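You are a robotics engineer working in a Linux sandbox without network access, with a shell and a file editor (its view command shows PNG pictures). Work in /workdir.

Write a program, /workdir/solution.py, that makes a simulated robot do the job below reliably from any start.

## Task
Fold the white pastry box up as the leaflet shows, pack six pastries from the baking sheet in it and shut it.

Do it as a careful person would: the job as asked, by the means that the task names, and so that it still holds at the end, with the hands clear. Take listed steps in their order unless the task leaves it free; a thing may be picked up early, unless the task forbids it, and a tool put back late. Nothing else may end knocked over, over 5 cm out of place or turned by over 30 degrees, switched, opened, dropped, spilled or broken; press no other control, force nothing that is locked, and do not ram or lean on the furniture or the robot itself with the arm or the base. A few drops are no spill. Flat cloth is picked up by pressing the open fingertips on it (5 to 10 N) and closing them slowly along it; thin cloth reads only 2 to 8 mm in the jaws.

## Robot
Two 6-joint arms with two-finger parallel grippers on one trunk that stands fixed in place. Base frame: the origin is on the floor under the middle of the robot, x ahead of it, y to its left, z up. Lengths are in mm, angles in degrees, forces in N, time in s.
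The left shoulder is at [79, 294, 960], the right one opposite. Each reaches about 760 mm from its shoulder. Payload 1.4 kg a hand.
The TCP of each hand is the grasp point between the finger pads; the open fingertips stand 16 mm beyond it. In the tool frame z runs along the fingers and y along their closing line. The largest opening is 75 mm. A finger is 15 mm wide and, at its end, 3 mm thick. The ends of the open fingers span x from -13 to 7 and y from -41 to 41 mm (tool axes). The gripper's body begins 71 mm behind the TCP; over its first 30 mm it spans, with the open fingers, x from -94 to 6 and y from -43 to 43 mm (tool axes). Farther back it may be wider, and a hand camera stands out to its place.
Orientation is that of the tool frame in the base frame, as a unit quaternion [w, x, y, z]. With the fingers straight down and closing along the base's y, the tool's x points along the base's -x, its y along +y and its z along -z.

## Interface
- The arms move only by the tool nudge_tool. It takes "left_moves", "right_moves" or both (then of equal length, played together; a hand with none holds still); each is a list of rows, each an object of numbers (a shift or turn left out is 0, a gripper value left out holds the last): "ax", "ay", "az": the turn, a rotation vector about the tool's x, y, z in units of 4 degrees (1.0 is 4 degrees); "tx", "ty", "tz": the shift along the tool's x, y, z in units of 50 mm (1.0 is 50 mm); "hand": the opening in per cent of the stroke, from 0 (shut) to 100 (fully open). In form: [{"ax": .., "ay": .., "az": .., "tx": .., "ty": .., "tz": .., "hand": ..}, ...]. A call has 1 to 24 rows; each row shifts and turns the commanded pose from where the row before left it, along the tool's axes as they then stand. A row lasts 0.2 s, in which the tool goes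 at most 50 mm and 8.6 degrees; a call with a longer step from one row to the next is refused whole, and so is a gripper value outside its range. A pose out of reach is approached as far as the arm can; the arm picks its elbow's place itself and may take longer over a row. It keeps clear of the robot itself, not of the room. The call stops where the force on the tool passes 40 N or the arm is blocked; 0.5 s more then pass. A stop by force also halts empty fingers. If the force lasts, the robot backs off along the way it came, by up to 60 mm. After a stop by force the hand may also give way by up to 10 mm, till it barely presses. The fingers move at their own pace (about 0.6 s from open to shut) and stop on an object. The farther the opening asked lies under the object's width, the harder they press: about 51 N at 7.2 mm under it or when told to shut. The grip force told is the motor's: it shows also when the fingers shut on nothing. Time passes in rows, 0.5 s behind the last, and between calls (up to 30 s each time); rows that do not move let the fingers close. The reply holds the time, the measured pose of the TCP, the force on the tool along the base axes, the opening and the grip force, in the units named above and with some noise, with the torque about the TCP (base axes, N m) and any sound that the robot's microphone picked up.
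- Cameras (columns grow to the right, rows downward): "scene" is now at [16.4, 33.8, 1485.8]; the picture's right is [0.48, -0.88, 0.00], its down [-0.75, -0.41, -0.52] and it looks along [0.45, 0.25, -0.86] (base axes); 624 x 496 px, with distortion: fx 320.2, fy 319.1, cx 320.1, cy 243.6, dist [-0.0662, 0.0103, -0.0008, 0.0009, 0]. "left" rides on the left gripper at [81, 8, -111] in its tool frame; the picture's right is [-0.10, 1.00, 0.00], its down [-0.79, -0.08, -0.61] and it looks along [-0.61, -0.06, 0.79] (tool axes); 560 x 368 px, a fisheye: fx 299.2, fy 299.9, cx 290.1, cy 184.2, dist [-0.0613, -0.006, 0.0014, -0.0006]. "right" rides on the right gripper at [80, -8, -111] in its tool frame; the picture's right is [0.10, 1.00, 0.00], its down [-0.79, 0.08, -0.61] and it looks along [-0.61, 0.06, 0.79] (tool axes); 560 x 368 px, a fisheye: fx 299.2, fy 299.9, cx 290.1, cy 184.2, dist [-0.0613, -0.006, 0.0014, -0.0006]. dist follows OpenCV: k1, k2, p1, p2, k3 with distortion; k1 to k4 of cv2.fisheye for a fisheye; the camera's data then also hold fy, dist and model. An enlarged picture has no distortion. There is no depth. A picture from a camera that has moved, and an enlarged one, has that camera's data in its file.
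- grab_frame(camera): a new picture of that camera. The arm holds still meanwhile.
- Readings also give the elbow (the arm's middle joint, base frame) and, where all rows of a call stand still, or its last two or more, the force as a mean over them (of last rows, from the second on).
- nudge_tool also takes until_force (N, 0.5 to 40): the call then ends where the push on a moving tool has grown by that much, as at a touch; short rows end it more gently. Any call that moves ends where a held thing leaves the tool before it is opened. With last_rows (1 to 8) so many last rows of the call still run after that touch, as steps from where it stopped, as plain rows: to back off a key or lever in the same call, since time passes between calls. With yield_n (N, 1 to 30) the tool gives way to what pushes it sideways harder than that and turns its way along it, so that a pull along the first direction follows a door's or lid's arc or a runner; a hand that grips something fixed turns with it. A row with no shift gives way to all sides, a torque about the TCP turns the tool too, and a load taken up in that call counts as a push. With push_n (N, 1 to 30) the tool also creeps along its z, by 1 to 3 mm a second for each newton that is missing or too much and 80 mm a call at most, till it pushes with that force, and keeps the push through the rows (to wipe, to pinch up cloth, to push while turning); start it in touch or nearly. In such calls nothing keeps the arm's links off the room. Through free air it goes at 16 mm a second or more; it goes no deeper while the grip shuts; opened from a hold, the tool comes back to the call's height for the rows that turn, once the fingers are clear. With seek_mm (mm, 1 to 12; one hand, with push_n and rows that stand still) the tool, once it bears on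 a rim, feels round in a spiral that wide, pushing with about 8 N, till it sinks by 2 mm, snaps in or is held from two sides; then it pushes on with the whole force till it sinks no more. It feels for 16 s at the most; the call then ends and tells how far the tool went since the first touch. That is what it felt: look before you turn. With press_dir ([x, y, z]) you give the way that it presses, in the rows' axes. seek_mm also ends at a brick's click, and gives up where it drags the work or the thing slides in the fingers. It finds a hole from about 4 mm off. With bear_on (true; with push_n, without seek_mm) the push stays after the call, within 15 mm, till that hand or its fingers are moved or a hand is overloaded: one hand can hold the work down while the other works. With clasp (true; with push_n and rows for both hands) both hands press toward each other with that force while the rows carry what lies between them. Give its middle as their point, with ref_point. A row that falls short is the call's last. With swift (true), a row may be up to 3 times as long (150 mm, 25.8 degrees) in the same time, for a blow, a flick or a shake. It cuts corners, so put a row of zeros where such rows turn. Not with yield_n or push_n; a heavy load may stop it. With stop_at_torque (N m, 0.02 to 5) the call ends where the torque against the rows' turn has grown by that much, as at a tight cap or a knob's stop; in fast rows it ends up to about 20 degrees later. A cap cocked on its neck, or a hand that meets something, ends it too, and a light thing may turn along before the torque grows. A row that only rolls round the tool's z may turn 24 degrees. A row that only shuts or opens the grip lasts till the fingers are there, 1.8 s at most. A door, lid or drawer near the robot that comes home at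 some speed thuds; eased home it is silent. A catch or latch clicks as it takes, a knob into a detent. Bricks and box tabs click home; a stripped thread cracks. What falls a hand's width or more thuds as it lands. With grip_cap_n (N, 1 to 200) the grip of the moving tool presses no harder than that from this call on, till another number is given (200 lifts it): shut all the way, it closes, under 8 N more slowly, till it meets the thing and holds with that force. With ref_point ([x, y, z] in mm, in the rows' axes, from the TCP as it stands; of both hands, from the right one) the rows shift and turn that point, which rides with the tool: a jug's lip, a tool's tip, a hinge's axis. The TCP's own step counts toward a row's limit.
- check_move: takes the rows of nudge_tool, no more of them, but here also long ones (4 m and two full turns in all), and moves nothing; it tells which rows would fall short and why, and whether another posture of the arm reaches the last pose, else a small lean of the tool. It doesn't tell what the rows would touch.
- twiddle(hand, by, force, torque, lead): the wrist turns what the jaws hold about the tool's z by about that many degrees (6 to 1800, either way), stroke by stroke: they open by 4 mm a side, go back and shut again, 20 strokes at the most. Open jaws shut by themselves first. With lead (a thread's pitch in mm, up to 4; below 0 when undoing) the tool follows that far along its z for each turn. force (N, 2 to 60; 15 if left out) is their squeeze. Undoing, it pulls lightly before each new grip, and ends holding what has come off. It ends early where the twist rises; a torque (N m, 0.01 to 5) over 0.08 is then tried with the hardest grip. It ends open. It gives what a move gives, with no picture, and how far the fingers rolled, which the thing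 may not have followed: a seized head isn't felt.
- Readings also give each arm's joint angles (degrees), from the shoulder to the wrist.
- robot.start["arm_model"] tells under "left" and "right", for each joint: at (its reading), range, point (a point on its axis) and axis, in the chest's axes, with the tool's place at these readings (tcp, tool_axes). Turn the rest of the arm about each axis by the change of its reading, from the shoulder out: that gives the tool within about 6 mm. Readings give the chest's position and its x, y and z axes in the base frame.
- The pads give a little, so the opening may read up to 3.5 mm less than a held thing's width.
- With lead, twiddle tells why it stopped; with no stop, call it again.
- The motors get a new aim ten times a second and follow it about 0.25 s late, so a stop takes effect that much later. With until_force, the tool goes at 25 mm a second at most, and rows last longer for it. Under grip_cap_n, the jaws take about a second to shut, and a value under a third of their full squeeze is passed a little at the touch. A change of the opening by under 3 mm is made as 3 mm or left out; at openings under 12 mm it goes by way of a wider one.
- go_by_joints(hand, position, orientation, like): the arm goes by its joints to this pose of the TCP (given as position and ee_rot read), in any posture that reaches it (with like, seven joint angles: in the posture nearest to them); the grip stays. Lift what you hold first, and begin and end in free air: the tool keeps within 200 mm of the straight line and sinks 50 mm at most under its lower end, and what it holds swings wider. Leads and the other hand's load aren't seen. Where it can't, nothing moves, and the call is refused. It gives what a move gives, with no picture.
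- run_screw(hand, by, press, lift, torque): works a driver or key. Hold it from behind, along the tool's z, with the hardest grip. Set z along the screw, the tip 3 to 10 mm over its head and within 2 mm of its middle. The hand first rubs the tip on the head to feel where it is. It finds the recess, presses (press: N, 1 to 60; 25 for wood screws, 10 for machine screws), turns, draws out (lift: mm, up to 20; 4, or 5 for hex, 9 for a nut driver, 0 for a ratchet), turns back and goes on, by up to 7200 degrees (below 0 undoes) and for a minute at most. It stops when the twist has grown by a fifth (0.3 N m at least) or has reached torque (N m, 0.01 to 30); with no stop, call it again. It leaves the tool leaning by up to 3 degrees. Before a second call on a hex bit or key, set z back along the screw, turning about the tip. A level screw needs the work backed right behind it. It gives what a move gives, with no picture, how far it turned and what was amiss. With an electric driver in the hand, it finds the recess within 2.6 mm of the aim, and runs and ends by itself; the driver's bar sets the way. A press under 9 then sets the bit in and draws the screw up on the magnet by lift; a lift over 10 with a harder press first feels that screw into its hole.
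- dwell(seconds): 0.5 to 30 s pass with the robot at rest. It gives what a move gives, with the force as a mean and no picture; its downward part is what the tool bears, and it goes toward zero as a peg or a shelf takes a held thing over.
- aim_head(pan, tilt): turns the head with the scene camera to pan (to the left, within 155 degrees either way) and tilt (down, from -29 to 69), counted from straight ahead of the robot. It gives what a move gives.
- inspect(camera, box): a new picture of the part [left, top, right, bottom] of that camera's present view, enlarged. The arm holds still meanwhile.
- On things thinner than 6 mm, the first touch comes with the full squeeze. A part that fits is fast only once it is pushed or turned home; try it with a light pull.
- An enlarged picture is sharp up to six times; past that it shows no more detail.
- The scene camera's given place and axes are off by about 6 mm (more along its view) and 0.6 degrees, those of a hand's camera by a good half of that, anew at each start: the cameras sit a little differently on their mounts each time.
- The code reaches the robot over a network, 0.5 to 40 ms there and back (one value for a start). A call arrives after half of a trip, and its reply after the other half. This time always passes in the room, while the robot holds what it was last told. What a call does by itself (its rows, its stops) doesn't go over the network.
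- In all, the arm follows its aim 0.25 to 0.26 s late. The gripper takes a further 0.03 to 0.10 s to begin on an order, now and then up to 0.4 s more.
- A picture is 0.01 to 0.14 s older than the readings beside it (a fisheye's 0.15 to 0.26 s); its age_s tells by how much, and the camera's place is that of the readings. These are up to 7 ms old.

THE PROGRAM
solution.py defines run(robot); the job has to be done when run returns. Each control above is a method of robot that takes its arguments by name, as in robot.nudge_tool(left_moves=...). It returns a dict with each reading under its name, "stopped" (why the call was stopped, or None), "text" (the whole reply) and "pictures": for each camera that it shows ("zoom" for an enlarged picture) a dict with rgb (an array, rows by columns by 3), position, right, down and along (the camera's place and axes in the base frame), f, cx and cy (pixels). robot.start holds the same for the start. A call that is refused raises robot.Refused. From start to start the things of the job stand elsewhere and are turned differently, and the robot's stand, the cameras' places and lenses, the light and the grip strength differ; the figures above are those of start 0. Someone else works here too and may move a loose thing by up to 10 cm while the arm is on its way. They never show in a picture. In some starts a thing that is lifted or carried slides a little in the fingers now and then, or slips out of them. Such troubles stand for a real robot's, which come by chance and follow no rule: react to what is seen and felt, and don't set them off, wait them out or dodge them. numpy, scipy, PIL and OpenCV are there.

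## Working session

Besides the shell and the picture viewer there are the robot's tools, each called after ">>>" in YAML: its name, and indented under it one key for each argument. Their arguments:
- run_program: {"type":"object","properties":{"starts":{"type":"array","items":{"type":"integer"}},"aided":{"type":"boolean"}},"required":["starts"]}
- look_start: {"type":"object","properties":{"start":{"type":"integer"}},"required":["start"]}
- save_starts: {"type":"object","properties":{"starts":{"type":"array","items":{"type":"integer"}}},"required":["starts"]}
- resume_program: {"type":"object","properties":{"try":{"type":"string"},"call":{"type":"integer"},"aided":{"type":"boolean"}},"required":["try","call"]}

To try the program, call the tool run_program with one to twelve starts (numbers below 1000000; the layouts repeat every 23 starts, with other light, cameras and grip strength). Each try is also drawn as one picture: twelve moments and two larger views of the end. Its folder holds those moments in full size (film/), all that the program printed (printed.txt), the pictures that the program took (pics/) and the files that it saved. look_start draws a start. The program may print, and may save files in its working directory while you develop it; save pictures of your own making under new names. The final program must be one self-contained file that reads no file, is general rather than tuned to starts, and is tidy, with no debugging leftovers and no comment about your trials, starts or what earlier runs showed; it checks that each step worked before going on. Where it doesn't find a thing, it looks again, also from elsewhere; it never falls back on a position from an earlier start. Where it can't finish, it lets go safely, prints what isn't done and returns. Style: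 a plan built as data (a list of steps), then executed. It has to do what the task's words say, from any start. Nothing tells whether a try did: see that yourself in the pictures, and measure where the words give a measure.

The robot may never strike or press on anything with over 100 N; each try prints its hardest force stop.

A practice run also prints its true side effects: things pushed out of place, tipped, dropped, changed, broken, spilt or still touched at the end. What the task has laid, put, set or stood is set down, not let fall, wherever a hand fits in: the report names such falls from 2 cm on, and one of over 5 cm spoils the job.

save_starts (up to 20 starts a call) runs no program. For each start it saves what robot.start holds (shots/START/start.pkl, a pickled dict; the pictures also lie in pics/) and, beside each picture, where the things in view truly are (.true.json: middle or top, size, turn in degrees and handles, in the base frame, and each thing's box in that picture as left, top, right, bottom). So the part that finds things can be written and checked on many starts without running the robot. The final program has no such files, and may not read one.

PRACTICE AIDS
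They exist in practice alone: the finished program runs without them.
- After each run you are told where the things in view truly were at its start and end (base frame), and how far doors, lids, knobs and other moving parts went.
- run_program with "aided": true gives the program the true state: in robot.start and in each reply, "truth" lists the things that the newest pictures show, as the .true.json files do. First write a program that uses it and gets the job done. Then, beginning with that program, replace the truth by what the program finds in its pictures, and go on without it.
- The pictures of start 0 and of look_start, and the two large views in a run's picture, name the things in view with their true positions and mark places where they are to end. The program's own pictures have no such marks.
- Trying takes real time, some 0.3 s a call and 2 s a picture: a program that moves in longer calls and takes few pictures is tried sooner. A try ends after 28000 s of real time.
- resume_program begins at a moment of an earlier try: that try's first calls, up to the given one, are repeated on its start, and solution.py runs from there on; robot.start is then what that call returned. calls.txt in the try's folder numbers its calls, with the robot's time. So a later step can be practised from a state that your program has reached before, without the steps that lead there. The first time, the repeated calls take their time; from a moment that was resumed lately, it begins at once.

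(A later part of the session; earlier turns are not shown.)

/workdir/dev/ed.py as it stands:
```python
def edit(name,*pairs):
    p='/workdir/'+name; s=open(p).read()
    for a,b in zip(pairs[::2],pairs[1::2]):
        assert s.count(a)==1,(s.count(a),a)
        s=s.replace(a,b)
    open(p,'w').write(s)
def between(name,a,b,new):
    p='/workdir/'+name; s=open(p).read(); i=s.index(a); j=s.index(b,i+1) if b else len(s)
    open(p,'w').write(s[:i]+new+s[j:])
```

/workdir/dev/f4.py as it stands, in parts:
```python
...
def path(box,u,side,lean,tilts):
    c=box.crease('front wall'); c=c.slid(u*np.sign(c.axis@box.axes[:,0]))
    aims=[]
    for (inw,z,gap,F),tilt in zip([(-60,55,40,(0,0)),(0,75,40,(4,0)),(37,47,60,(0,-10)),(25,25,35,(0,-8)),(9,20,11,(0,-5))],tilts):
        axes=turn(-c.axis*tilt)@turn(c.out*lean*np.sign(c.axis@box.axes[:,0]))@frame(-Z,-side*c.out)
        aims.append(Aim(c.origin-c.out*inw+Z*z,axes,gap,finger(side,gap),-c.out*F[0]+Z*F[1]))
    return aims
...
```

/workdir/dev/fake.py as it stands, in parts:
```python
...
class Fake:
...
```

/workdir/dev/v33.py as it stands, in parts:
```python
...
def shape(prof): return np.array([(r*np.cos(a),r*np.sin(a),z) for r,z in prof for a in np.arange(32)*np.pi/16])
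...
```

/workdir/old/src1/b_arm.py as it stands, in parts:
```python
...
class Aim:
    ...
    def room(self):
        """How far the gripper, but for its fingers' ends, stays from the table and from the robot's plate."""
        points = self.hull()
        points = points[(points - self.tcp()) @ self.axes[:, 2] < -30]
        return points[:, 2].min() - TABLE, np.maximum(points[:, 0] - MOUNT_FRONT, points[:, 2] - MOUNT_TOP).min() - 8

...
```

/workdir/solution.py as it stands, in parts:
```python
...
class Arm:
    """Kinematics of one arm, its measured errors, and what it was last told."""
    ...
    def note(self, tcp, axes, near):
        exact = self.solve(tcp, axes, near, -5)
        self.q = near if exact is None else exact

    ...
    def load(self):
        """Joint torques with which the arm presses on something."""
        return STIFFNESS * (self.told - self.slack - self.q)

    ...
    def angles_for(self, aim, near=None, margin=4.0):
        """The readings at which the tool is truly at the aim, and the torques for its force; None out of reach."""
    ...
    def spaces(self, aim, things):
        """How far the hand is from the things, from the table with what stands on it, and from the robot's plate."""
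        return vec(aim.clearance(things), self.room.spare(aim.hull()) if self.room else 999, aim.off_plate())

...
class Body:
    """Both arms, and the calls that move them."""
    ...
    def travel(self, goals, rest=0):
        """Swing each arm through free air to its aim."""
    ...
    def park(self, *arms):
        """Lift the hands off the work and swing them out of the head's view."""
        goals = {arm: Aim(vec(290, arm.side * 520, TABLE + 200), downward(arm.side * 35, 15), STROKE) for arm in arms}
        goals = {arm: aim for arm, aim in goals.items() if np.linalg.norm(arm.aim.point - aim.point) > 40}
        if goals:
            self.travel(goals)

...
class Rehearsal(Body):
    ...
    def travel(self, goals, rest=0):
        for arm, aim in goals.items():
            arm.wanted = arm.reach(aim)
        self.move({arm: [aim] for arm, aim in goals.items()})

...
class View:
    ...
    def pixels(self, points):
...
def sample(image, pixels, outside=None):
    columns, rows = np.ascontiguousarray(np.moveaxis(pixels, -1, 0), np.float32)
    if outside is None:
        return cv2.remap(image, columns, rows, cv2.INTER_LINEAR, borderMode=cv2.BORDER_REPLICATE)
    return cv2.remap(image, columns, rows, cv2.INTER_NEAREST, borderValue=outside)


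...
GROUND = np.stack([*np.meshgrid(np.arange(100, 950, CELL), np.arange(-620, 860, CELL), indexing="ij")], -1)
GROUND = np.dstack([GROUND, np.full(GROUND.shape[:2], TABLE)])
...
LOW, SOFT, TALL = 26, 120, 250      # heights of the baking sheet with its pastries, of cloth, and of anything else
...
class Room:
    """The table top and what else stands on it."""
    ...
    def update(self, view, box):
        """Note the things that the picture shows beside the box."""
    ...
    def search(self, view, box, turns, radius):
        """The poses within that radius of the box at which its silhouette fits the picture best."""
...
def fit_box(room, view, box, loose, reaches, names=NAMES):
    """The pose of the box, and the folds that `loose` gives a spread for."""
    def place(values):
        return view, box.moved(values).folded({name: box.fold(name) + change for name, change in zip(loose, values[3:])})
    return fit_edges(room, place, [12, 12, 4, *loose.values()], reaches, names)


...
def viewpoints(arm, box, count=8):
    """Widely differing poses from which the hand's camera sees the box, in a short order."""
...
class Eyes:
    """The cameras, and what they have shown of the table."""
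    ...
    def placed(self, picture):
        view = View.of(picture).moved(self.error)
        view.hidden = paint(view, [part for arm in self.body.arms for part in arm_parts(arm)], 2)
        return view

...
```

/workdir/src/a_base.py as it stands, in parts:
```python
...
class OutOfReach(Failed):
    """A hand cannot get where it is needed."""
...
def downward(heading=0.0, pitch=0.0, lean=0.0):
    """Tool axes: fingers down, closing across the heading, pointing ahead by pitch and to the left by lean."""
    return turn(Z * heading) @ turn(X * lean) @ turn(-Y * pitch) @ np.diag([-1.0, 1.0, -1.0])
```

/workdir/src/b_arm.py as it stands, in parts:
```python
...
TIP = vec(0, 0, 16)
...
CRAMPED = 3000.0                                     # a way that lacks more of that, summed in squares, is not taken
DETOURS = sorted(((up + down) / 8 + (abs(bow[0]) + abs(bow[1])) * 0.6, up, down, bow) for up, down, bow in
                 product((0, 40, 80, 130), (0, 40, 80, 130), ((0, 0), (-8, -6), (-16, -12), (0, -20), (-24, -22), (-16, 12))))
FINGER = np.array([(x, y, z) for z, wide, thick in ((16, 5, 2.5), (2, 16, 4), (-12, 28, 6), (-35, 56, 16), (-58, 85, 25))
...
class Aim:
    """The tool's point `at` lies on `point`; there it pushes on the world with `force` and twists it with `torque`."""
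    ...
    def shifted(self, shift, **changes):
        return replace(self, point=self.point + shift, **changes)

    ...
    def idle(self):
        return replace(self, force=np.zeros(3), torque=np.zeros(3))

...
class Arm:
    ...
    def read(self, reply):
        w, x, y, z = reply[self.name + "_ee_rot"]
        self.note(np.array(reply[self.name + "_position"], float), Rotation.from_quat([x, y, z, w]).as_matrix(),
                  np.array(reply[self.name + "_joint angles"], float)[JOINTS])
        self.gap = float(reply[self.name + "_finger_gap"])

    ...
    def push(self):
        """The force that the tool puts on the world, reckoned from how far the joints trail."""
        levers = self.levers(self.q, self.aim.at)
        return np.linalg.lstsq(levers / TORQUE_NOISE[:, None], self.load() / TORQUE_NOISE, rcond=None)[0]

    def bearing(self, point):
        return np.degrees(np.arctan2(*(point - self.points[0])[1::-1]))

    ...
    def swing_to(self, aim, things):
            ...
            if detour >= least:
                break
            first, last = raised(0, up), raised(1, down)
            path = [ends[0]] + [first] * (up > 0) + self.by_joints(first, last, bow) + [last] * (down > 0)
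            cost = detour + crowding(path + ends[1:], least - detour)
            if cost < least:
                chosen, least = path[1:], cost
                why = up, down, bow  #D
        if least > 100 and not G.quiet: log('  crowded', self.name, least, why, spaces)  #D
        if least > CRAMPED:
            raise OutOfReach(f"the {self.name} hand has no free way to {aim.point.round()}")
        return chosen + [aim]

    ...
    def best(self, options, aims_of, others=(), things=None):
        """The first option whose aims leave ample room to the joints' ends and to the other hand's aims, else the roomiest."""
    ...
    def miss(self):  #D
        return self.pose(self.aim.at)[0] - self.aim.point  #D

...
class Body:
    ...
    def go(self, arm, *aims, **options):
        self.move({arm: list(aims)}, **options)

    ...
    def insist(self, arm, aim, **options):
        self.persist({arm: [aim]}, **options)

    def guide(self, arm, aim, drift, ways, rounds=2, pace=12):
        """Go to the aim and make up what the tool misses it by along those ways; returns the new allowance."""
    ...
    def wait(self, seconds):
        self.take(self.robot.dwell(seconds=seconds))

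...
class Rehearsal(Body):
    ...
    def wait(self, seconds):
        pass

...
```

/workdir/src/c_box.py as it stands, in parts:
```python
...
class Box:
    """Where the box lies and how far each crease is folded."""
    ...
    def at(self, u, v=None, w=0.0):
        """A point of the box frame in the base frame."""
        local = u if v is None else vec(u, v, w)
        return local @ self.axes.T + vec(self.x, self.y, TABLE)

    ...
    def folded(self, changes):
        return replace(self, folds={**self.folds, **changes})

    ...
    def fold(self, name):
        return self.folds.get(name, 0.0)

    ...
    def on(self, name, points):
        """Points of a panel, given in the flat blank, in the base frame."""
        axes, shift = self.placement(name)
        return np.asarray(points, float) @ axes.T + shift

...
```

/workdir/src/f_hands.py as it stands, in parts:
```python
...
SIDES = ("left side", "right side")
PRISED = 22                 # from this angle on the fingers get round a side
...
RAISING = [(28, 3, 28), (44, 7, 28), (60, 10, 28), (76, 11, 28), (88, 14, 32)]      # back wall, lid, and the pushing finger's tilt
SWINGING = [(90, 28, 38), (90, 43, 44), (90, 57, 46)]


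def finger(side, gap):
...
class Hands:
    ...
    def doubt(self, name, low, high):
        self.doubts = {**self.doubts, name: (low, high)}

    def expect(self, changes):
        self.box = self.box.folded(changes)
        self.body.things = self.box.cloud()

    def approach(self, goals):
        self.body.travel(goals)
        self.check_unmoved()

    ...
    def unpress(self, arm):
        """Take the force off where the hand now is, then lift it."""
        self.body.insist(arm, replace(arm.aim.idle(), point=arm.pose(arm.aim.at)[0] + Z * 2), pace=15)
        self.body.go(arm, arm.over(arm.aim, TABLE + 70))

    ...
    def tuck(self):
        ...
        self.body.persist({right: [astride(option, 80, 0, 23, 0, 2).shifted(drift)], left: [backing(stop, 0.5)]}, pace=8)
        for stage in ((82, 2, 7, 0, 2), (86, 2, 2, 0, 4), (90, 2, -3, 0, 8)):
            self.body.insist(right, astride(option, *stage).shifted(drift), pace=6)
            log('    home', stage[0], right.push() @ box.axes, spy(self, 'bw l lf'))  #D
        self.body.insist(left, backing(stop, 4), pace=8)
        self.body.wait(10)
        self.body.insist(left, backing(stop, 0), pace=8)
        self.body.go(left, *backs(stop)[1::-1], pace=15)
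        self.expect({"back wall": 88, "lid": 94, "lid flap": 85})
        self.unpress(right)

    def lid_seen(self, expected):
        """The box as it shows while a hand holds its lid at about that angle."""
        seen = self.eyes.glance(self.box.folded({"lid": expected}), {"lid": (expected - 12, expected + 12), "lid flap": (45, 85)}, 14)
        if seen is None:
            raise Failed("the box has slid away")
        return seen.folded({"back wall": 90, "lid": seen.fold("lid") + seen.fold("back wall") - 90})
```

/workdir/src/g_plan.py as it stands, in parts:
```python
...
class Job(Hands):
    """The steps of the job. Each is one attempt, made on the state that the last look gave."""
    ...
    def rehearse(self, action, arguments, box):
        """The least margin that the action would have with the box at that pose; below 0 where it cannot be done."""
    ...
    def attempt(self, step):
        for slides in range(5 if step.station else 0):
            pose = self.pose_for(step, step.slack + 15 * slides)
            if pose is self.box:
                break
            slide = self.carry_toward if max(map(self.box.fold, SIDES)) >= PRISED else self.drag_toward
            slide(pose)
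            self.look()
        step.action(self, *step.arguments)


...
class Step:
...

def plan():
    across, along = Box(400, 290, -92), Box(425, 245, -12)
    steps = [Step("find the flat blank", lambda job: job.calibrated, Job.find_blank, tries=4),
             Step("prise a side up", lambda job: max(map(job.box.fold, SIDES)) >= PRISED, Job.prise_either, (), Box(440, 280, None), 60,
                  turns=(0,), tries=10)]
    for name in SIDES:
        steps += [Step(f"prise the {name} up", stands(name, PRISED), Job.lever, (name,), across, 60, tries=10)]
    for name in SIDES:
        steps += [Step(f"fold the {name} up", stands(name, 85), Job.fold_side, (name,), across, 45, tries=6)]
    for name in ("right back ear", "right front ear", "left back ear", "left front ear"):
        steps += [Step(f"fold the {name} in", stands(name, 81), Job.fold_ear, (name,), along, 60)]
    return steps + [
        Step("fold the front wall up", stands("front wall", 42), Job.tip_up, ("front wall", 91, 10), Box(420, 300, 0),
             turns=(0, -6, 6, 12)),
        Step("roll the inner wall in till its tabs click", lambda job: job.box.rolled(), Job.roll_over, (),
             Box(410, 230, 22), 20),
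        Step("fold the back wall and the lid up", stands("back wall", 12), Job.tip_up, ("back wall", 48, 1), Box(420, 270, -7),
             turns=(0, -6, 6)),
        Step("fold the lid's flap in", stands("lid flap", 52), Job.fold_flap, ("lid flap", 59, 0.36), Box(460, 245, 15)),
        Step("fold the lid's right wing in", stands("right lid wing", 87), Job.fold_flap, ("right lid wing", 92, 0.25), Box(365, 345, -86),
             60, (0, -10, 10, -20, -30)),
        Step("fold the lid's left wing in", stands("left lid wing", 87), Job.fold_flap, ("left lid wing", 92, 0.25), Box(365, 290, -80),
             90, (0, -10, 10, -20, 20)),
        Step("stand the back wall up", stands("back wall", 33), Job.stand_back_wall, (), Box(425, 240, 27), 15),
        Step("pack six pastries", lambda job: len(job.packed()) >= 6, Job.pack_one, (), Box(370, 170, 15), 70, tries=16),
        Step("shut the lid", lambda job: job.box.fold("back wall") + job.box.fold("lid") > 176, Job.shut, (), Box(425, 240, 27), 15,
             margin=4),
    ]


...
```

View /workdir/runs/082_start39/film.png

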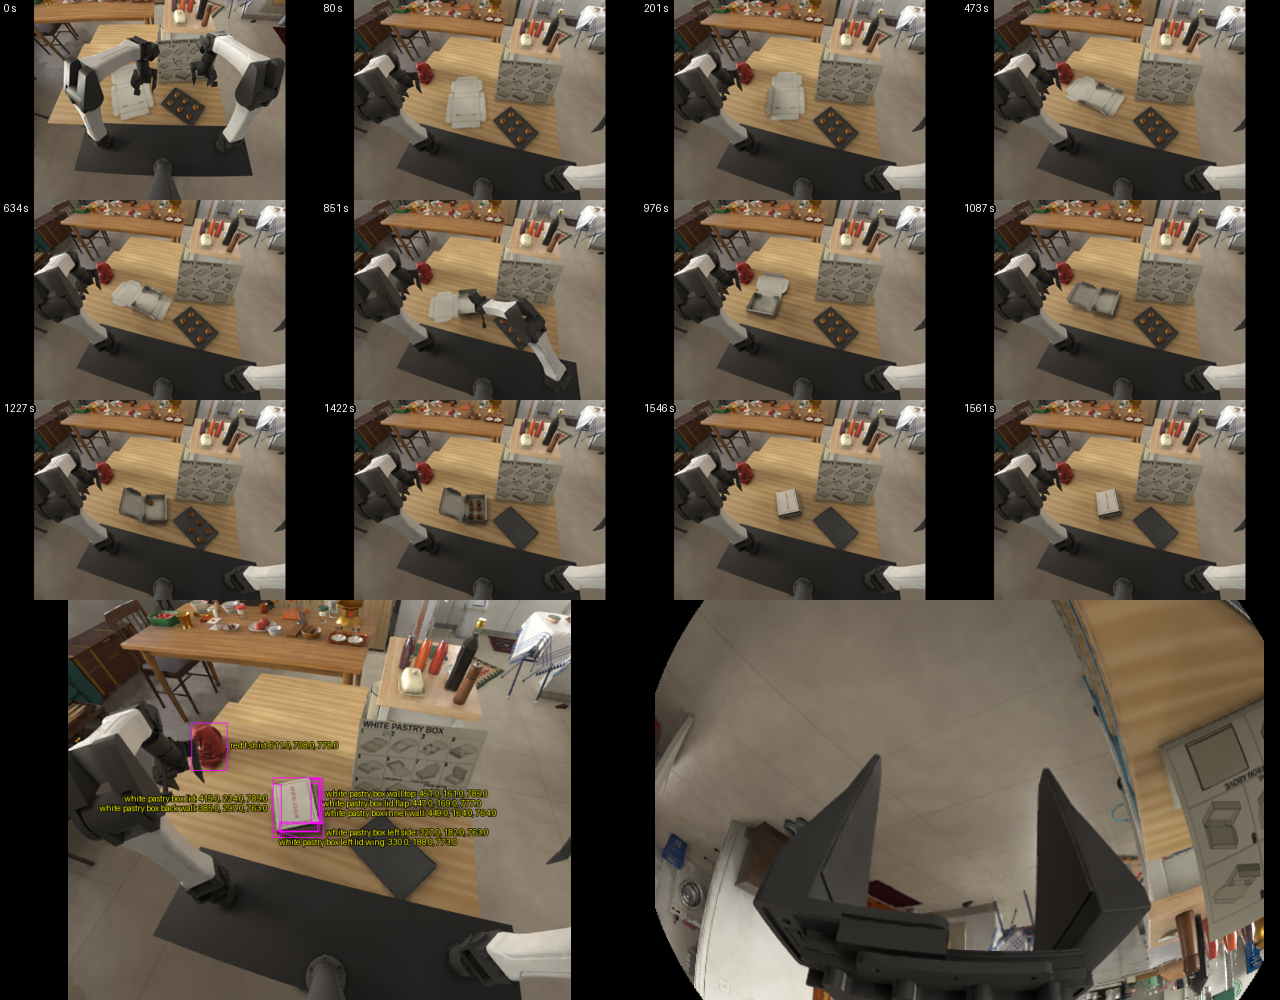

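```bash
cd /workdir; ls -l --time-style=full-iso runs/082_start39/pics | sed -n '2p;$p'; ls -l --time-style=full-iso runs/082_start3*/film.png runs/082_start39/solution.py; python3 - <<'E'
import cv2,numpy as np
ims=[cv2.imread(f'/workdir/runs/082_start39/pics/{n}_zoom.png') for n in (830,840,862)]
import glob
z=sorted(glob.glob('/workdir/runs/082_start37/pics/*_zoom.png'))[-1]; ims.append(cv2.imread(z))
print([i.shape for i in ims])
ims=[cv2.resize(i,(624,496)) for i in ims]
cv2.imwrite('/workdir/pics/s39.png',np.vstack([np.hstack(ims[:2]),np.hstack(ims[2:])]))
E
```

```text
-rw-r--r-- 1 agent agent    273 1970-01-01 00:00:00.000000000 +0000 000_left.json
-rw-r--r-- 1 agent agent 458928 1970-01-01 00:00:00.000000000 +0000 871_zoom.png
-rw-r--r-- 1 agent agent 1326866 1970-01-01 00:00:00.000000000 +0000 runs/082_start36/film.png
-rw-r--r-- 1 agent agent 1351469 1970-01-01 00:00:00.000000000 +0000 runs/082_start37/film.png
-rw-r--r-- 1 agent agent 1310446 1970-01-01 00:00:00.000000000 +0000 runs/082_start38/film.png
-rw-r--r-- 1 agent agent 1280219 1970-01-01 00:00:00.000000000 +0000 runs/082_start39/film.png
-rw-r--r-- 1 agent agent  115216 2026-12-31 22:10:38.643369943 +0000 runs/082_start39/solution.py
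[(497, 624, 3), (497, 624, 3), (497, 624, 3), (497, 624, 3)]
```

View /workdir/pics/s39.png

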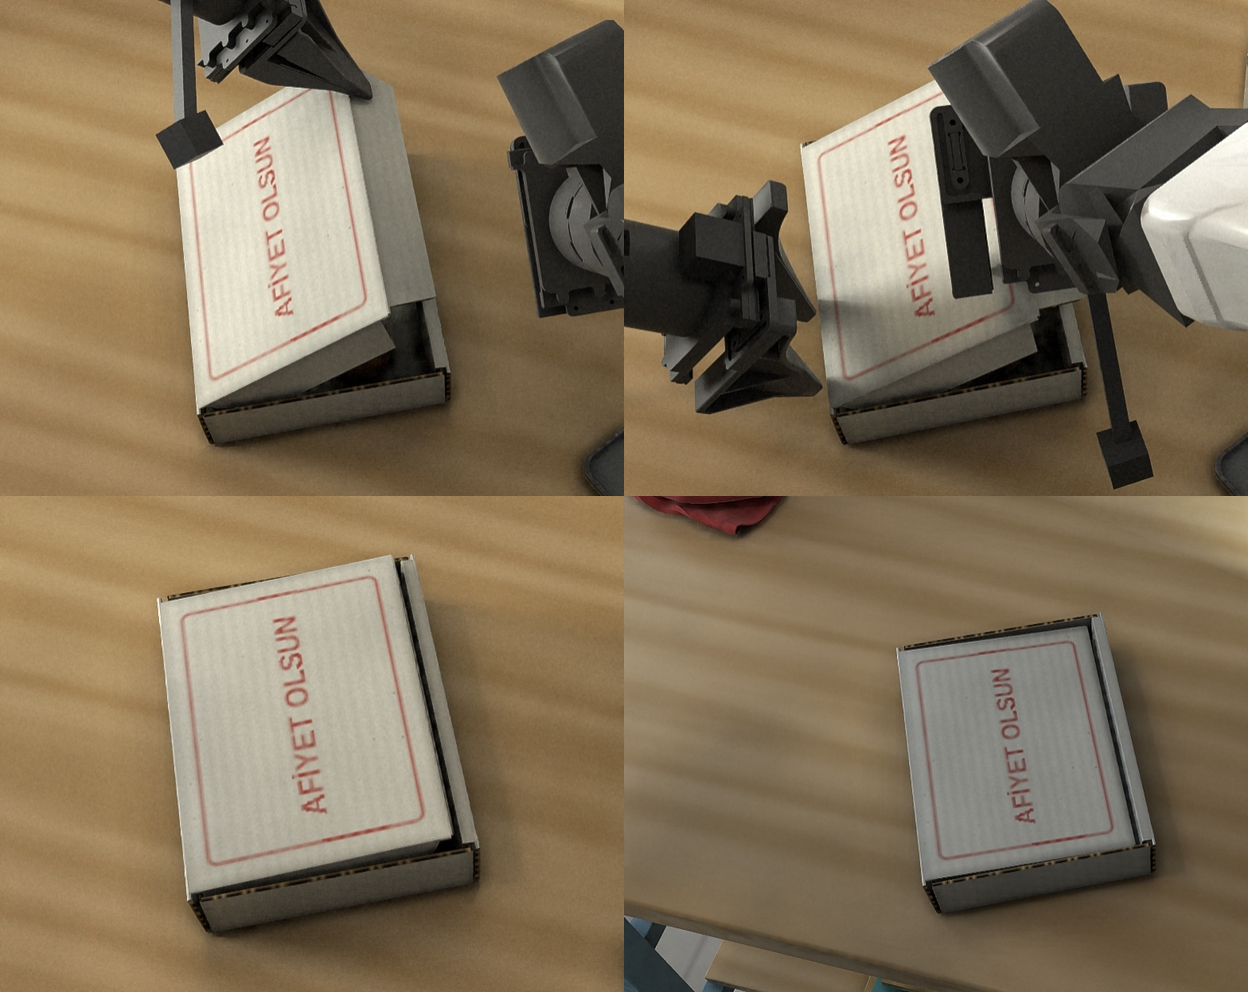

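```bash
cd /workdir; python3 - <<'E'
import cv2,numpy as np,glob
ims=[cv2.imread(f'/workdir/runs/082_start39/pics/{n}_zoom.png') for n in (803,815)]
z=sorted(glob.glob('/workdir/runs/082_start36/pics/*_zoom.png')); print(z[-10:]); ims+= [cv2.imread(z[i]) for i in (-8,-6,-5,-1)]
ims=[cv2.resize(i,(624,496)) for i in ims]
cv2.imwrite('/workdir/pics/s39.png',np.vstack([np.hstack(ims[:2]),np.hstack(ims[2:4]),np.hstack(ims[4:])]))
E
grep -h "home 9\|home 86" runs/0[678]*/log.txt | cut -c1-100
```

```text
['/workdir/runs/082_start36/pics/672_zoom.png', '/workdir/runs/082_start36/pics/675_zoom.png', '/workdir/runs/082_start36/pics/687_zoom.png', '/workdir/runs/082_start36/pics/697_zoom.png', '/workdir/runs/082_start36/pics/719_zoom.png', '/workdir/runs/082_start36/pics/720_zoom.png', '/workdir/runs/082_start36/pics/722_zoom.png', '/workdir/runs/082_start36/pics/734_zoom.png', '/workdir/runs/082_start36/pics/744_zoom.png', '/workdir/runs/082_start36/pics/745_zoom.png']
    home 86 [-1.2 -2.4 -6.9] bw?=87 l=88 lf=11
    home 90 [0. 0. 0.] bw?=87 l=88 lf=26
    home 86 [ 0.1 -1.1 -3.7] box [-0.3 -1.7 -0.2] bw=88 l=95 lf=85
    home 90 [-0.  -2.3 -7.7] box [-0.3 -1.7 -0.2] bw=87 l=95 lf=84
    home 86 [-1.3 -1.  -2.1] box [ 0.1 -2.2  1.4] bw=87 l=95 lf=85
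    home 90 [-0.4 -1.6 -6.6] box [ 0.1 -2.2  1.4] bw=87 l=95 lf=84
    home 86 [-1.1 -1.  -2.6] box [-0.3 -1.8  0.7] bw=88 l=94 lf=85
    home 90 [-1.5 -1.9 -6.5] box [-0.3 -1.8  0.7] bw=87 l=95 lf=84
    home 86 [-1.8 -1.  -1.6] box [-0.5 -0.6  0.3] bw=88 l=95 lf=84
    home 90 [-0.9 -1.8 -6.3] box [-0.5 -0.6  0.3] bw=87 l=95 lf=84
    home 86 [-1.  -0.9 -2.5] box [-0.6 -3.9  1.4] bw=87 l=95 lf=84
    home 90 [-0.7 -1.7 -6.4] box [-0.6 -3.9  1.4] bw=87 l=95 lf=84
    home 86 [-0.8 -1.1 -2.6] box [ 0.1 -2.   0.2] bw=87 l=95 lf=85
    home 90 [-0.7 -2.1 -6.5] box [ 0.1 -2.   0.2] bw=87 l=95 lf=84
    home 86 [-0.8 -0.9 -2.6] box [ 1.3 -2.6  0.6] bw=87 l=94 lf=85
    home 90 [-0.4 -1.8 -6.8] box [ 1.3 -2.6  0.6] bw=87 l=95 lf=84
    home 86 [-0.5 -1.1 -2.9] 
    home 90 [ 0.2 -2.1 -7.4] 
    home 86 [-1.2 -1.1 -2.5] 
    home 90 [-1.  -2.1 -6.4] 
    home 86 [-0.8 -1.5 -3.5] 
    home 90 [-0.3 -2.1 -7.3] 
    home 86 [-0.9 -1.  -2.4] 
    home 90 [-0.7 -1.7 -6.6] 
```

View /workdir/pics/s39.png

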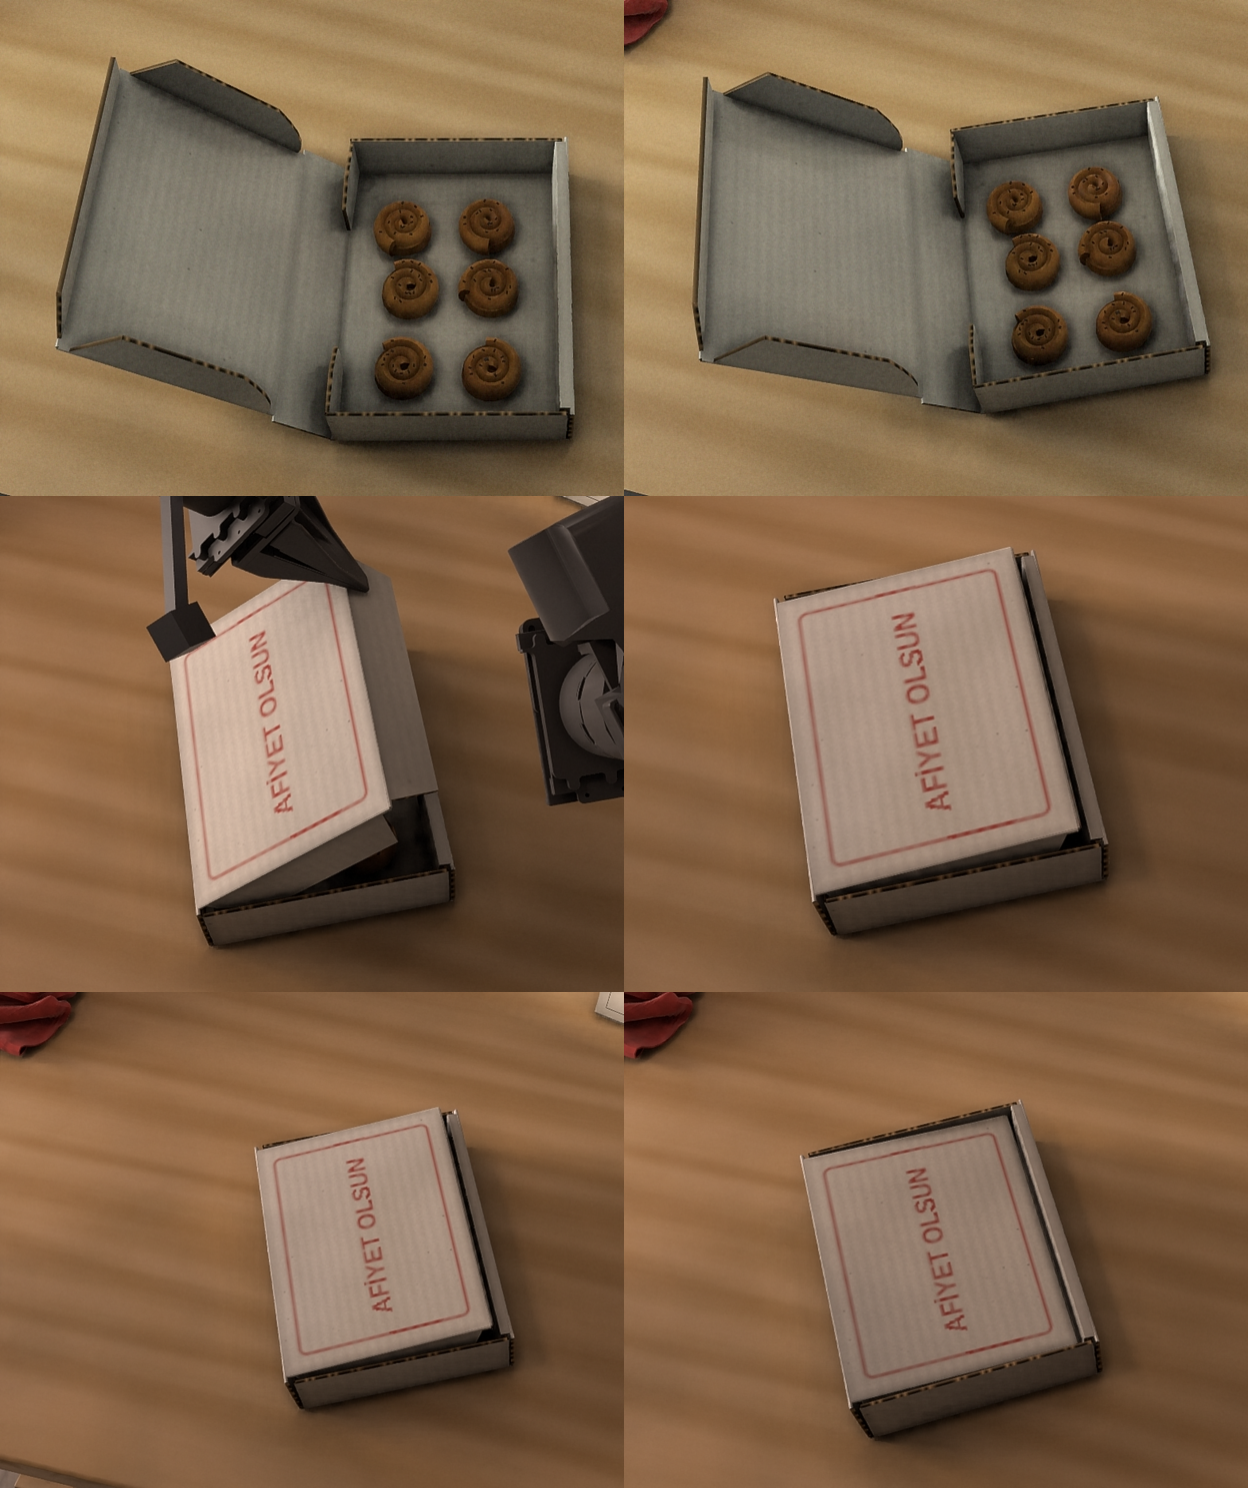

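```bash
cd /workdir; cat > /tmp/e.py <<'E'
exec(open('/workdir/dev/ed.py').read())
edit('src/f_hands.py',
'''    def lid_seen(self, expected):''','''    def press_lid(self):
        """Press the tucked lid down behind its front edge with the shut fingers."""
        box, home = self.box, self.box.folded(SHUT)

        def aims(arm, option):
            lean, swing, u = option
            axes = downward(arm.bearing(box.at(0, 0)) + swing, lean)
            near, down = (Aim(shape.on("lid", (u, 238, 0)), axes, 0, TIP + X * 5) for shape in (box, home))
            return [near.shifted(Z * 45), near.shifted(Z * 10), replace(down, force=-Z * 12)]

        for arm in self.body.arms:
            with suppress(OutOfReach):
                option = arm.best(product((10, 20, 32), (0, 30, -30), (0, -35, 35)), lambda option: aims(arm, option))
                break
        else:
            raise OutOfReach("no hand reaches the lid")
        over, near, pressing = aims(arm, option)
        self.approach({arm: over})
        self.doubt("lid", box.fold("lid") - 4, 100)
        drift = self.body.guide(arm, near, np.zeros(3), np.array([X, Y]))
        self.body.go(arm, pressing.idle().shifted(drift), pace=4)
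        self.body.insist(arm, pressing.shifted(drift), pace=6)
        self.body.wait(10)
        log('    pressed', arm.miss(), arm.push(), spy(self, 'bw l lf'))  #D
        self.expect(SHUT)
        self.unpress(arm)

    def lid_seen(self, expected):''',
'''        self.expect({"back wall": 88, "lid": 94, "lid flap": 85})
''','''        self.expect(SHUT)
''',
'''SWINGING = [(90, 28, 38), (90, 43, 44), (90, 57, 46)]
''','''SWINGING = [(90, 28, 38), (90, 43, 44), (90, 57, 46)]
SHUT = {"back wall": 87.5, "lid": 95, "lid flap": 85}
''')
edit('src/g_plan.py',
'''        Step("shut the lid", lambda job: job.box.fold("back wall") + job.box.fold("lid") > 176, Job.shut, (), Box(425, 240, 27), 15,
             margin=4),
''','''        Step("shut the lid and tuck its flap in", lid_over(165), Job.shut, (), Box(425, 240, 27), 15, margin=4),
        Step("press the lid home", lid_over(179.5), Job.press_lid, tries=4),
''',
'''def plan():''','''def lid_over(least):
    return lambda job: job.box.fold("back wall") + job.box.fold("lid") >= least


def plan():''',
'''            if pose is self.box:
                break
            slide = self.carry_toward if max(map(self.box.fold, SIDES)) >= PRISED else self.drag_toward
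            slide(pose)
''','''            slide = Job.carry_toward if max(map(self.box.fold, SIDES)) >= PRISED else Job.drag_toward
            if pose is self.box or self.rehearse(slide, (pose,), self.box) < 0:
                break
            slide(self, pose)
''')
E
python3 /tmp/e.py; dev/mk 'G.help=False; G.most=1500; G.spy=False'; sed -n 1,125p dev/fake.py | cut -c1-220; head -40 runs/082_start39/calls.txt | awk '{printf "%s %s %s; ", $1,$2,$4}';sed -n 41,100p runs/082_start39/calls.txt | awk '{printf "%s %s %s; ", $1,$2,$4}'
```

```text
built
import pickle,numpy as np,json,sys,os,time,glob,functools
from scipy.spatial.transform import Rotation as Ro
from scipy.spatial import cKDTree
@functools.lru_cache(200)
def _hp(gap):
    P=[]
    for z in np.arange(16,-72,-7.):
        x0=np.interp(-z,[-16,12,58,71],[-5,-28,-85,-90]); t=np.interp(-z,[-16,12,55],[2.5,6,25])
        P+=[(x,sd*(gap/2+y),z) for x in np.linspace(x0,6,7) for y in(0,t) for sd in(1,-1)]
    P+=[(x,y,z) for x in np.linspace(-94,6,8) for y in np.linspace(-45,45,7) for z in(-71,-90,-110,-135)]
    P+=[(-44+45*np.cos(a),45*np.sin(a),z) for a in np.arange(0,6.28,.4) for z in np.arange(-140,-300,-15.)]
    P+=[(88+x,y,-120+z) for x in(-18,0,18) for y in(-25,0,25) for z in(-18,0,18)]+[(x,0,-160+x/2.2) for x in range(0,80,10)]
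    return np.array(P,float)
def hand_points(gap): return _hp(round(gap))
class Fake:
    "ideal kinematic robot, to try the rows offline"
    class Refused(Exception): pass
    room=None
    def __init__(s,n):
        s.start=pickle.load(open(f'/workdir/shots/{n}/start.pkl','rb')); s.calls=0; s.rows=0
        s.things=[t for f in sorted(glob.glob(f'/workdir/shots/{n}/pics/000_*.true.json')) for t in json.load(open(f))['things']]
        s.r=dict(s.start,stopped=None,text=''); s.P={}
        for h in('left','right'):
            w,x,y,z=s.r[h+'_ee_rot']; s.P[h]=[np.array(s.r[h+'_position'],float),Ro.from_quat([x,y,z,w]).as_matrix()]
    def nudge_tool(s,**kw):
        s.calls+=1; n=0; track={}
        for h in('left','right'):
            p,R=s.P[h]; rows=kw.get(h+'_moves',[]); track[h]=[(p,R)]; n=max(n,len(rows)); assert len(rows)<=24
            for r in rows:
                t=np.array([r.get(k,0) for k in('tx','ty','tz')])*50.; a=np.array([r.get(k,0) for k in('ax','ay','az')])*4.
                assert np.linalg.norm(t)<=50 and np.linalg.norm(a)<=8.6,(t,a)
                p=p+R@t; R=R@Ro.from_rotvec(np.radians(a)).as_matrix()
                if 'hand' in r: s.r[h+'_finger_gap']=max(2.5,r['hand']*.75)
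                track[h].append((p,R))
            s.P[h]=[p,R]; x,y,z,w=Ro.from_matrix(R).as_quat(); s.r[h+'_position']=p; s.r[h+'_ee_rot']=[w,x,y,z]
        worst=[1e9]*3
        for i in range(1,n+1):
            pts={}
            for h in track:
                p,R=track[h][min(i,len(track[h])-1)]; pts[h]=hand_points(s.r[h+'_finger_gap'])@R.T+p; P=pts[h]; B=P[hand_points(0)[:,2]<-30]
                sp=s.room.spare(B) if s.room else 99
                if sp<worst[1] and s.room: where=(h,i,n,p.round(),B[np.argmin([s.room.spare(b[None]) for b in B])].round() if sp<4 else '')
                worst[1]=min(worst[1],sp); worst[2]=min(worst[2],np.maximum(P[:,0]-150,P[:,2]-895).min())
            if np.linalg.norm(pts['left'].mean(0)-pts['right'].mean(0))<450: worst[0]=min(worst[0],cKDTree(pts['left']).query(pts['right'],distance_upper_bound=30)[0].min())
        if worst[0]<22 or worst[1]<4 or worst[2]<12:
            with open('log.txt','a') as f: f.write(f'  !! call {s.calls}: hands {worst[0]:.0f} table {worst[1]:.0f} plate {worst[2]:.0f} {where if worst[1]<4 else 0}\n')
        s.rows+=n; s.r['time_s']+=.5+.2*n
        return dict(s.r,pictures={})
    def dwell(s,seconds): s.r['time_s']+=seconds; return dict(s.r,pictures={})
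    def aim_head(s,**k): return dict(s.r,pictures={})
if __name__=='__main__':
    src=open('/workdir/solution.py').read()
    for S in map(int,sys.argv[1:]):
        os.makedirs(f'/tmp/dry{S}',exist_ok=True); os.chdir(f'/tmp/dry{S}'); open('log.txt','w')
        exec(src[:src.index('# ---- launch')] if '# ---- launch' in src else src)
        def _read(self,reply):
            w,x,y,z=reply[self.name+'_ee_rot']; self.note(np.array(reply[self.name+'_position'],float),Rotation.from_quat([x,y,z,w]).as_matrix(),self.told if hasattr(self,'told') else np.array(reply[self.name+'_joint ang
        Arm.read=_read
        _rf=Arm.row_for
        Arm.row_for=lambda self,q,torque,gap,_rf=_rf:_rf(self,q,torque*0,gap)
        Body.grips=lambda *a:True
        f=Fake(S); B=[t for t in f.things if t['name']=='white pastry box'][0]; blank=Box(*B['centre'][:2],B['yaw'])
        P=[np.array(c) for c in {tuple(t['centre']) for t in f.things if t['name']=='pastry'}]
        d=f'/workdir/runs/059_start{S}'; body0=Body(f)
        if os.path.exists(d):
            r=next(records(d,'data.pkl')); v=View.of(r['lens'])
            for a,(q,g) in zip(body0.arms,r['arms']): a.true_angles=lambda q=q:q
        else: v=View.of(f.start['pictures']['scene'])
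        v.hidden=paint(v,[p for a in body0.arms for p in arm_parts(a)],3); room=Room(v)
        seen=room.search(v,blank,np.arange(-3,4,1.5),40)[0]; v=v.moved(vec(blank.x-seen.x,blank.y-seen.y,0,0,0,0)); room=Room(v); room.update(v,blank); f.room=room
        L=sorted(glob.glob(f'/workdir/runs/*_start{S}/looks.pkl'))
        for l in L[::-1]:
            r=next((r for r in records(os.path.dirname(l)) if r['kind']=='find' and r['n']<120),None)
            if r: room=f.room=unkeep(r)[0].room; break
        for p in P: room.things[np.linalg.norm(GROUND[...,:2]-p[:2],axis=-1)<50]=LOW
        room.chart()
        im=sample(v.rgb,v.pixels(GROUND)).copy()
        for m,c in((room.inside>0,(0,255,0)),(room.inside>25,(0,155,0)),(room.things==LOW,(255,255,0)),(room.things==SOFT,(255,0,255)),(room.things==TALL,(0,0,255)),(silhouette(v,Box(400,290,-92)),(0,255,255))): im[m&(di
        cv2.imwrite('room.png',im[::-1,::-1,::-1])
        def survey(s):
            s.room=room
            for a in s.body.arms: a.room=room
            return blank
        def calibrate(s,box):
            for a in s.body.arms:
                for aim in viewpoints(a,box): s.body.travel({a:aim})
                s.body.park(a)
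            return box
        def find(s,last,box,doubts):
            log(f'[{f.calls} {f.r["time_s"]:.0f}s]',vec(box.x,box.y,box.yaw),'leeway',room.leeway(box,[(box.x,box.y,box.yaw)])[0]); j=G.job
            j.pastries[:]=[p for p in j.pastries]; return box
        inside=[]
        Eyes.survey,Eyes.calibrate,Eyes.find=survey,calibrate,find
        Eyes.glance=lambda s,b,d,*a:b; Eyes.pastry_near=lambda s,a,p:p; Eyes.pastries=lambda s,b:P+[G.job.box.at(p) for p in inside]
        def moved(s,a,b,old=Hands.pastry_ways):
            w=old(s,a,b)
            if not G.quiet: P[:]=[p for p in P if p is not a]; inside.append(s.box.local(b))
            return w
        Hands.pastry_ways=moved
        def carried(s,goal,old=Hands.carry_toward):
            R=room.route(s.box,goal); log('  route',len(R),'leeway',room.leeway(s.box,[(p.x,p.y,p.yaw) for p in R]).min()); old(s,goal)
        Hands.carry_toward=carried
        t=time.time(); run(f); L=open('log.txt').read()
        print(S,'pastries',len(P)+len(inside),'DONE' if 'ALL DONE' in L else 'NOT',f.calls,'calls',round(f.r['time_s']),'s; cpu',round(time.time()-t),'failed',L.count('FAILED'),'!!',L.count('!!'),'carries',L.count('route
1 4.2 nudge_tool; 2 5.4 aim_head; 3 5.5 grab_frame; 4 6.1 inspect; 5 6.3 grab_frame; 6 9.8 nudge_tool; 7 9.9 grab_frame; 8 13.1 nudge_tool; 9 13.2 grab_frame; 10 16.4 nudge_tool; 11 16.4 grab_frame; 12 18.7 nudge_tool; 13 18.7 grab_frame; 14 24.2 nudge_tool; 15 25.3 nudge_tool; 16 25.4 grab_frame; 17 28.7 nudge_tool; 18 28.7 grab_frame; 19 30.6 nudge_tool; 20 30.6 grab_frame; 21 33.0 nudge_tool; 22 33.1 grab_frame; 23 35.7 nudge_tool; 24 35.8 inspect; 25 45.4 nudge_tool; 26 46.8 nudge_tool; 27 46.8 grab_frame; 28 49.4 nudge_tool; 29 49.4 grab_frame; 30 52.6 nudge_tool; 31 53.4 go_by_joints; 32 53.4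 grab_frame; 33 55.6 nudge_tool; 34 55.6 grab_frame; 35 58.5 nudge_tool; 36 58.5 grab_frame; 37 63.5 nudge_tool; 38 63.6 grab_frame; 39 66.7 nudge_tool; 40 66.7 grab_frame; 41 68.5 nudge_tool; 42 69.3 go_by_joints; 43 69.3 grab_frame; 44 71.5 nudge_tool; 45 72.3 nudge_tool; 46 75.5 nudge_tool; 47 76.3 nudge_tool; 48 78.1 go_by_joints; 49 79.1 aim_head; 50 79.1 grab_frame; 51 79.8 inspect; 52 80.0 grab_frame; 53 83.5 nudge_tool; 54 83.5 grab_frame; 55 86.8 nudge_tool; 56 86.8 grab_frame; 57 90.0 nudge_tool; 58 90.1 grab_frame; 59 92.3 nudge_tool; 60 92.4 grab_frame; 61 97.8 nudge_tool; 62 99.0 nudge_tool; 63 99.0 grab_frame; 64 102.2 nudge_tool; 65 102.3 grab_frame; 66 104.1 nudge_tool; 67 104.2 grab_frame; 68 106.6 nudge_tool; 69 106.6 grab_frame; 70 109.2 nudge_tool; 71 109.3 inspect; 72 118.8 nudge_tool; 73 120.1 nudge_tool; 74 120.1 grab_frame; 75 122.6 nudge_tool; 76 122.6 grab_frame; 77 125.8 nudge_tool; 78 125.9 grab_frame; 79 127.9 nudge_tool; 80 128.0 grab_frame; 81 130.8 nudge_tool; 82 130.8 grab_frame; 83 135.7 nudge_tool; 84 135.7 grab_frame; 85 138.8 nudge_tool; 86 138.8 grab_frame; 87 140.7 nudge_tool; 88 141.4 go_by_joints; 89 141.5 grab_frame; 90 147.8 nudge_tool; 91 150.7 nudge_tool; 92 150.8 inspect; 93 151.8 inspect; 94 151.9 grab_frame; 95 152.0 grab_frame; 96 152.1 inspect; 97 155.3 nudge_tool; 98 155.4 inspect; 99 156.4 nudge_tool; 100 158.4 nudge_tool; 
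```

```bash
cd /workdir; ls runs/082_start39/pics | head -50 | grep png | tr '\n' ' '; cat runs/082_start39/pics/005_scene.json; cat > /tmp/p39.py <<'E'
import sys,os
os.makedirs('/tmp/dry_m',exist_ok=True); os.chdir('/tmp/dry_m')
exec(open('/workdir/solution.py').read())
log=lambda *a:print(*a)
sys.path.insert(0,'/workdir/dev')
import importlib.util
sp=importlib.util.spec_from_file_location('fake','/workdir/dev/fake.py'); fk=importlib.util.module_from_spec(sp); sp.loader.exec_module(fk)
f=fk.Fake(16); body=Body(f)
def _read(self,reply):
    w,x,y,z=reply[self.name+'_ee_rot']; self.note(np.array(reply[self.name+'_position'],float),Rotation.from_quat([x,y,z,w]).as_matrix(),self.told); self.gap=75.
Arm.read=_read
body.park(*body.arms)
d='/workdir/runs/082_start39/pics/'
def pic(n):
    j=json.load(open(d+n+'.json')); j['rgb']=cv2.imread(d+n+'.png')[...,::-1].copy(); return j
eyes=Eyes(body); eyes.wide=eyes.placed(pic(sys.argv[1])); room=Room(eyes.wide)
box=room.search(eyes.wide,Box(430,200,0),np.arange(0,360,5),400)[0]; box=fit_box(room,eyes.placed(pic(sys.argv[2])),box,{},(14,9,5,3)).box; print(box)
room.update(eyes.wide,box)
for a in body.arms: a.room=room
im=sample(eyes.wide.rgb,eyes.wide.pixels(GROUND)).copy(); im[room.things==TALL]//=2; im[room.things==TALL,0]=255; im[room.things==LOW,1]=255
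cv2.imwrite('/tmp/room.png',cv2.resize(im[::-1,::-1,::-1],None,fx=2,fy=2))
for aim in viewpoints(body.right,box):
    print(aim.point,body.right.angles_for(aim)[0],body.right.spaces(aim,body.things)); body.travel({body.right:aim})
body.park(body.right)
E
OMP_NUM_THREADS=1 python3 /tmp/p39.py 005_scene 004_zoom
```

```text
000_left.png 000_right.png 000_scene.png 004_scene.png 005_zoom.png 006_scene.png 008_left.png 011_left.png 013_left.png 016_left.png 020_left.png 022_left.png 025_left.png 027_left.png 030_zoom.png 034_right.png 036_right.png 040_right.png 042_right.png 045_right.png 048_right.png 050_right.png 054_right.png 062_scene.png 063_zoom.png cat: runs/082_start39/pics/005_scene.json: No such file or directory
Traceback (most recent call last):
  File "/tmp/p39.py", line 16, in <module>
    eyes=Eyes(body); eyes.wide=eyes.placed(pic(sys.argv[1])); room=Room(eyes.wide)
                                           ~~~^^^^^^^^^^^^^
  File "/tmp/p39.py", line 15, in pic
    j=json.load(open(d+n+'.json')); j['rgb']=cv2.imread(d+n+'.png')[...,::-1].copy(); return j
                ~~~~^^^^^^^^^^^^^
FileNotFoundError: [Errno 2] No such file or directory: '/workdir/runs/082_start39/pics/005_scene.json'
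```

```bash
cd /workdir; cat runs/082_start39/pics/006_scene.json; echo; OMP_NUM_THREADS=1 python3 /tmp/p39.py 006_scene 005_zoom; for n in 034 036 040 042 045 048 050 054; do python3 -c "
import json;j=json.load(open('runs/082_start39/pics/${n}_right.json'));print([round(v) for v in j['position']],[round(v,2) for v in j['along']])"; done
```

```text
{"position": [23.8, 17.4, 1486.9], "right": [0.2432, -0.97, 0.0], "down": [-0.823, -0.2063, -0.5292], "along": [0.5133, 0.1287, -0.8485], "f": 285.2, "cx": 320.1, "cy": 243.6, "fy": 284.2, "dist": [-0.0662, 0.0103, -0.0008, 0.0009, 0], "model": "radial", "age_s": 0.053}
Box(x=np.float64(379.102700289191), y=np.float64(235.82365517937507), yaw=np.float64(-72.82752886827963), folds={})
[284.  123.5 835.8] [60.2 51.8 56.7 61.  83.  -8.3] [999.   91.   75.4]
[337.1 145.7 837.5] [49.2 68.7 27.9 72.4 68.8 23.5] [999.   81.7 102.1]
[350.8 199.3 875.4] [51.2 64.7 29.4 66.5 75.3 72.9] [999.  120.1  94.5]
[369.9 202.7 820.9] [49.3 51.5 74.1 18.9 73.3 74.5] [999.   56.4  91.8]
[254.2 124.1 828.6] [47.7 47.5 82.1 37.3 46.1 30.3] [999.   60.2  53.2]
[414.2  40.4 827.1] [ 49.9  31.1 103.   12.6  94.5 -58.5] [999.   66.4 123.9]
[446.4 180.9 841.2] [ 57.9  55.8  58.6  30.7  99.5 -73.8] [999.   78.4 128.5]
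[374.  134.4 802.8] [ 57.5  70.7  28.1  74.   86.8 -71.6] [999.   59.  121.3]
  crowded right 2817.1111336657486 (40, 130, (-24, -22)) [array([152.8,  59. , 121.3]), array([647.2, 198.4,  93.8])]
[264, 26, 946] [0.15, 0.75, -0.65]
[292, 59, 955] [0.39, 0.62, -0.68]
[275, 168, 1006] [0.6, 0.19, -0.78]
[277, 150, 929] [0.71, 0.33, -0.62]
[238, 11, 929] [0.21, 0.77, -0.6]
[399, -74, 924] [0.07, 0.83, -0.55]
[448, 76, 955] [-0.08, 0.75, -0.66]
[430, 63, 929] [-0.42, 0.54, -0.73]
```

View /tmp/room.png

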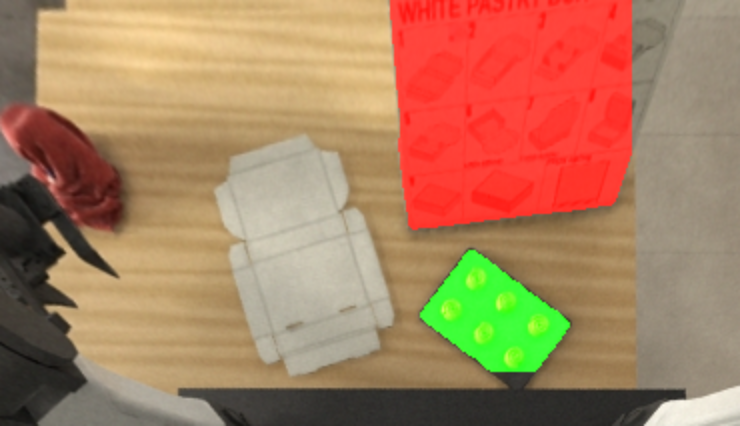

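```bash
cd /workdir; cat > /tmp/e.py <<'E'
exec(open('/workdir/dev/ed.py').read())
edit('src/b_arm.py',
'''DETOURS = sorted(((up + down) / 8 + (abs(bow[0]) + abs(bow[1])) * 0.6, up, down, bow) for up, down, bow in
                 product((0, 40, 80, 130), (0, 40, 80, 130), ((0, 0), (-8, -6), (-16, -12), (0, -20), (-24, -22), (-16, 12))))''',
'''BOWS = ((0, 0), (-8, -6), (-16, -12), (0, -20), (-24, -22), (-16, 12), (-26, 26), (-36, 40))
DETOURS = sorted(((up + down) / 8 + (abs(bow[0]) + abs(bow[1])) * 0.6, up, down, bow)
                 for up, down, bow in product((0, 40, 80, 130), (0, 40, 80, 130), BOWS))''')
E
python3 /tmp/e.py; dev/mk 'G.help=False; G.most=1500; G.spy=False';  sed -i 's/if least > 100 and not G.quiet/if least > 30 and not G.quiet/' solution.py; OMP_NUM_THREADS=1 python3 /tmp/p39.py 006_scene 005_zoom | tail -4; grep -h crowded runs/0[678]*/log.txt | cut -c1-60 | sort -k3nr | head -20
```

```text
built
[414.2  40.4 827.1] [ 49.9  31.1 103.   12.6  94.5 -58.5] [999.   66.4 123.9]
[446.4 180.9 841.2] [ 57.9  55.8  58.6  30.7  99.5 -73.8] [999.   78.4 128.5]
[374.  134.4 802.8] [ 57.5  70.7  28.1  74.   86.8 -71.6] [999.   59.  121.3]
  crowded right 45.6 (0, 0, (-36, 40)) [array([152.8,  59. , 121.3]), array([647.2, 198.4,  93.8])]
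  crowded right 629.0 (130, 130, (-24, -22)) [array([ 57.2, 
```

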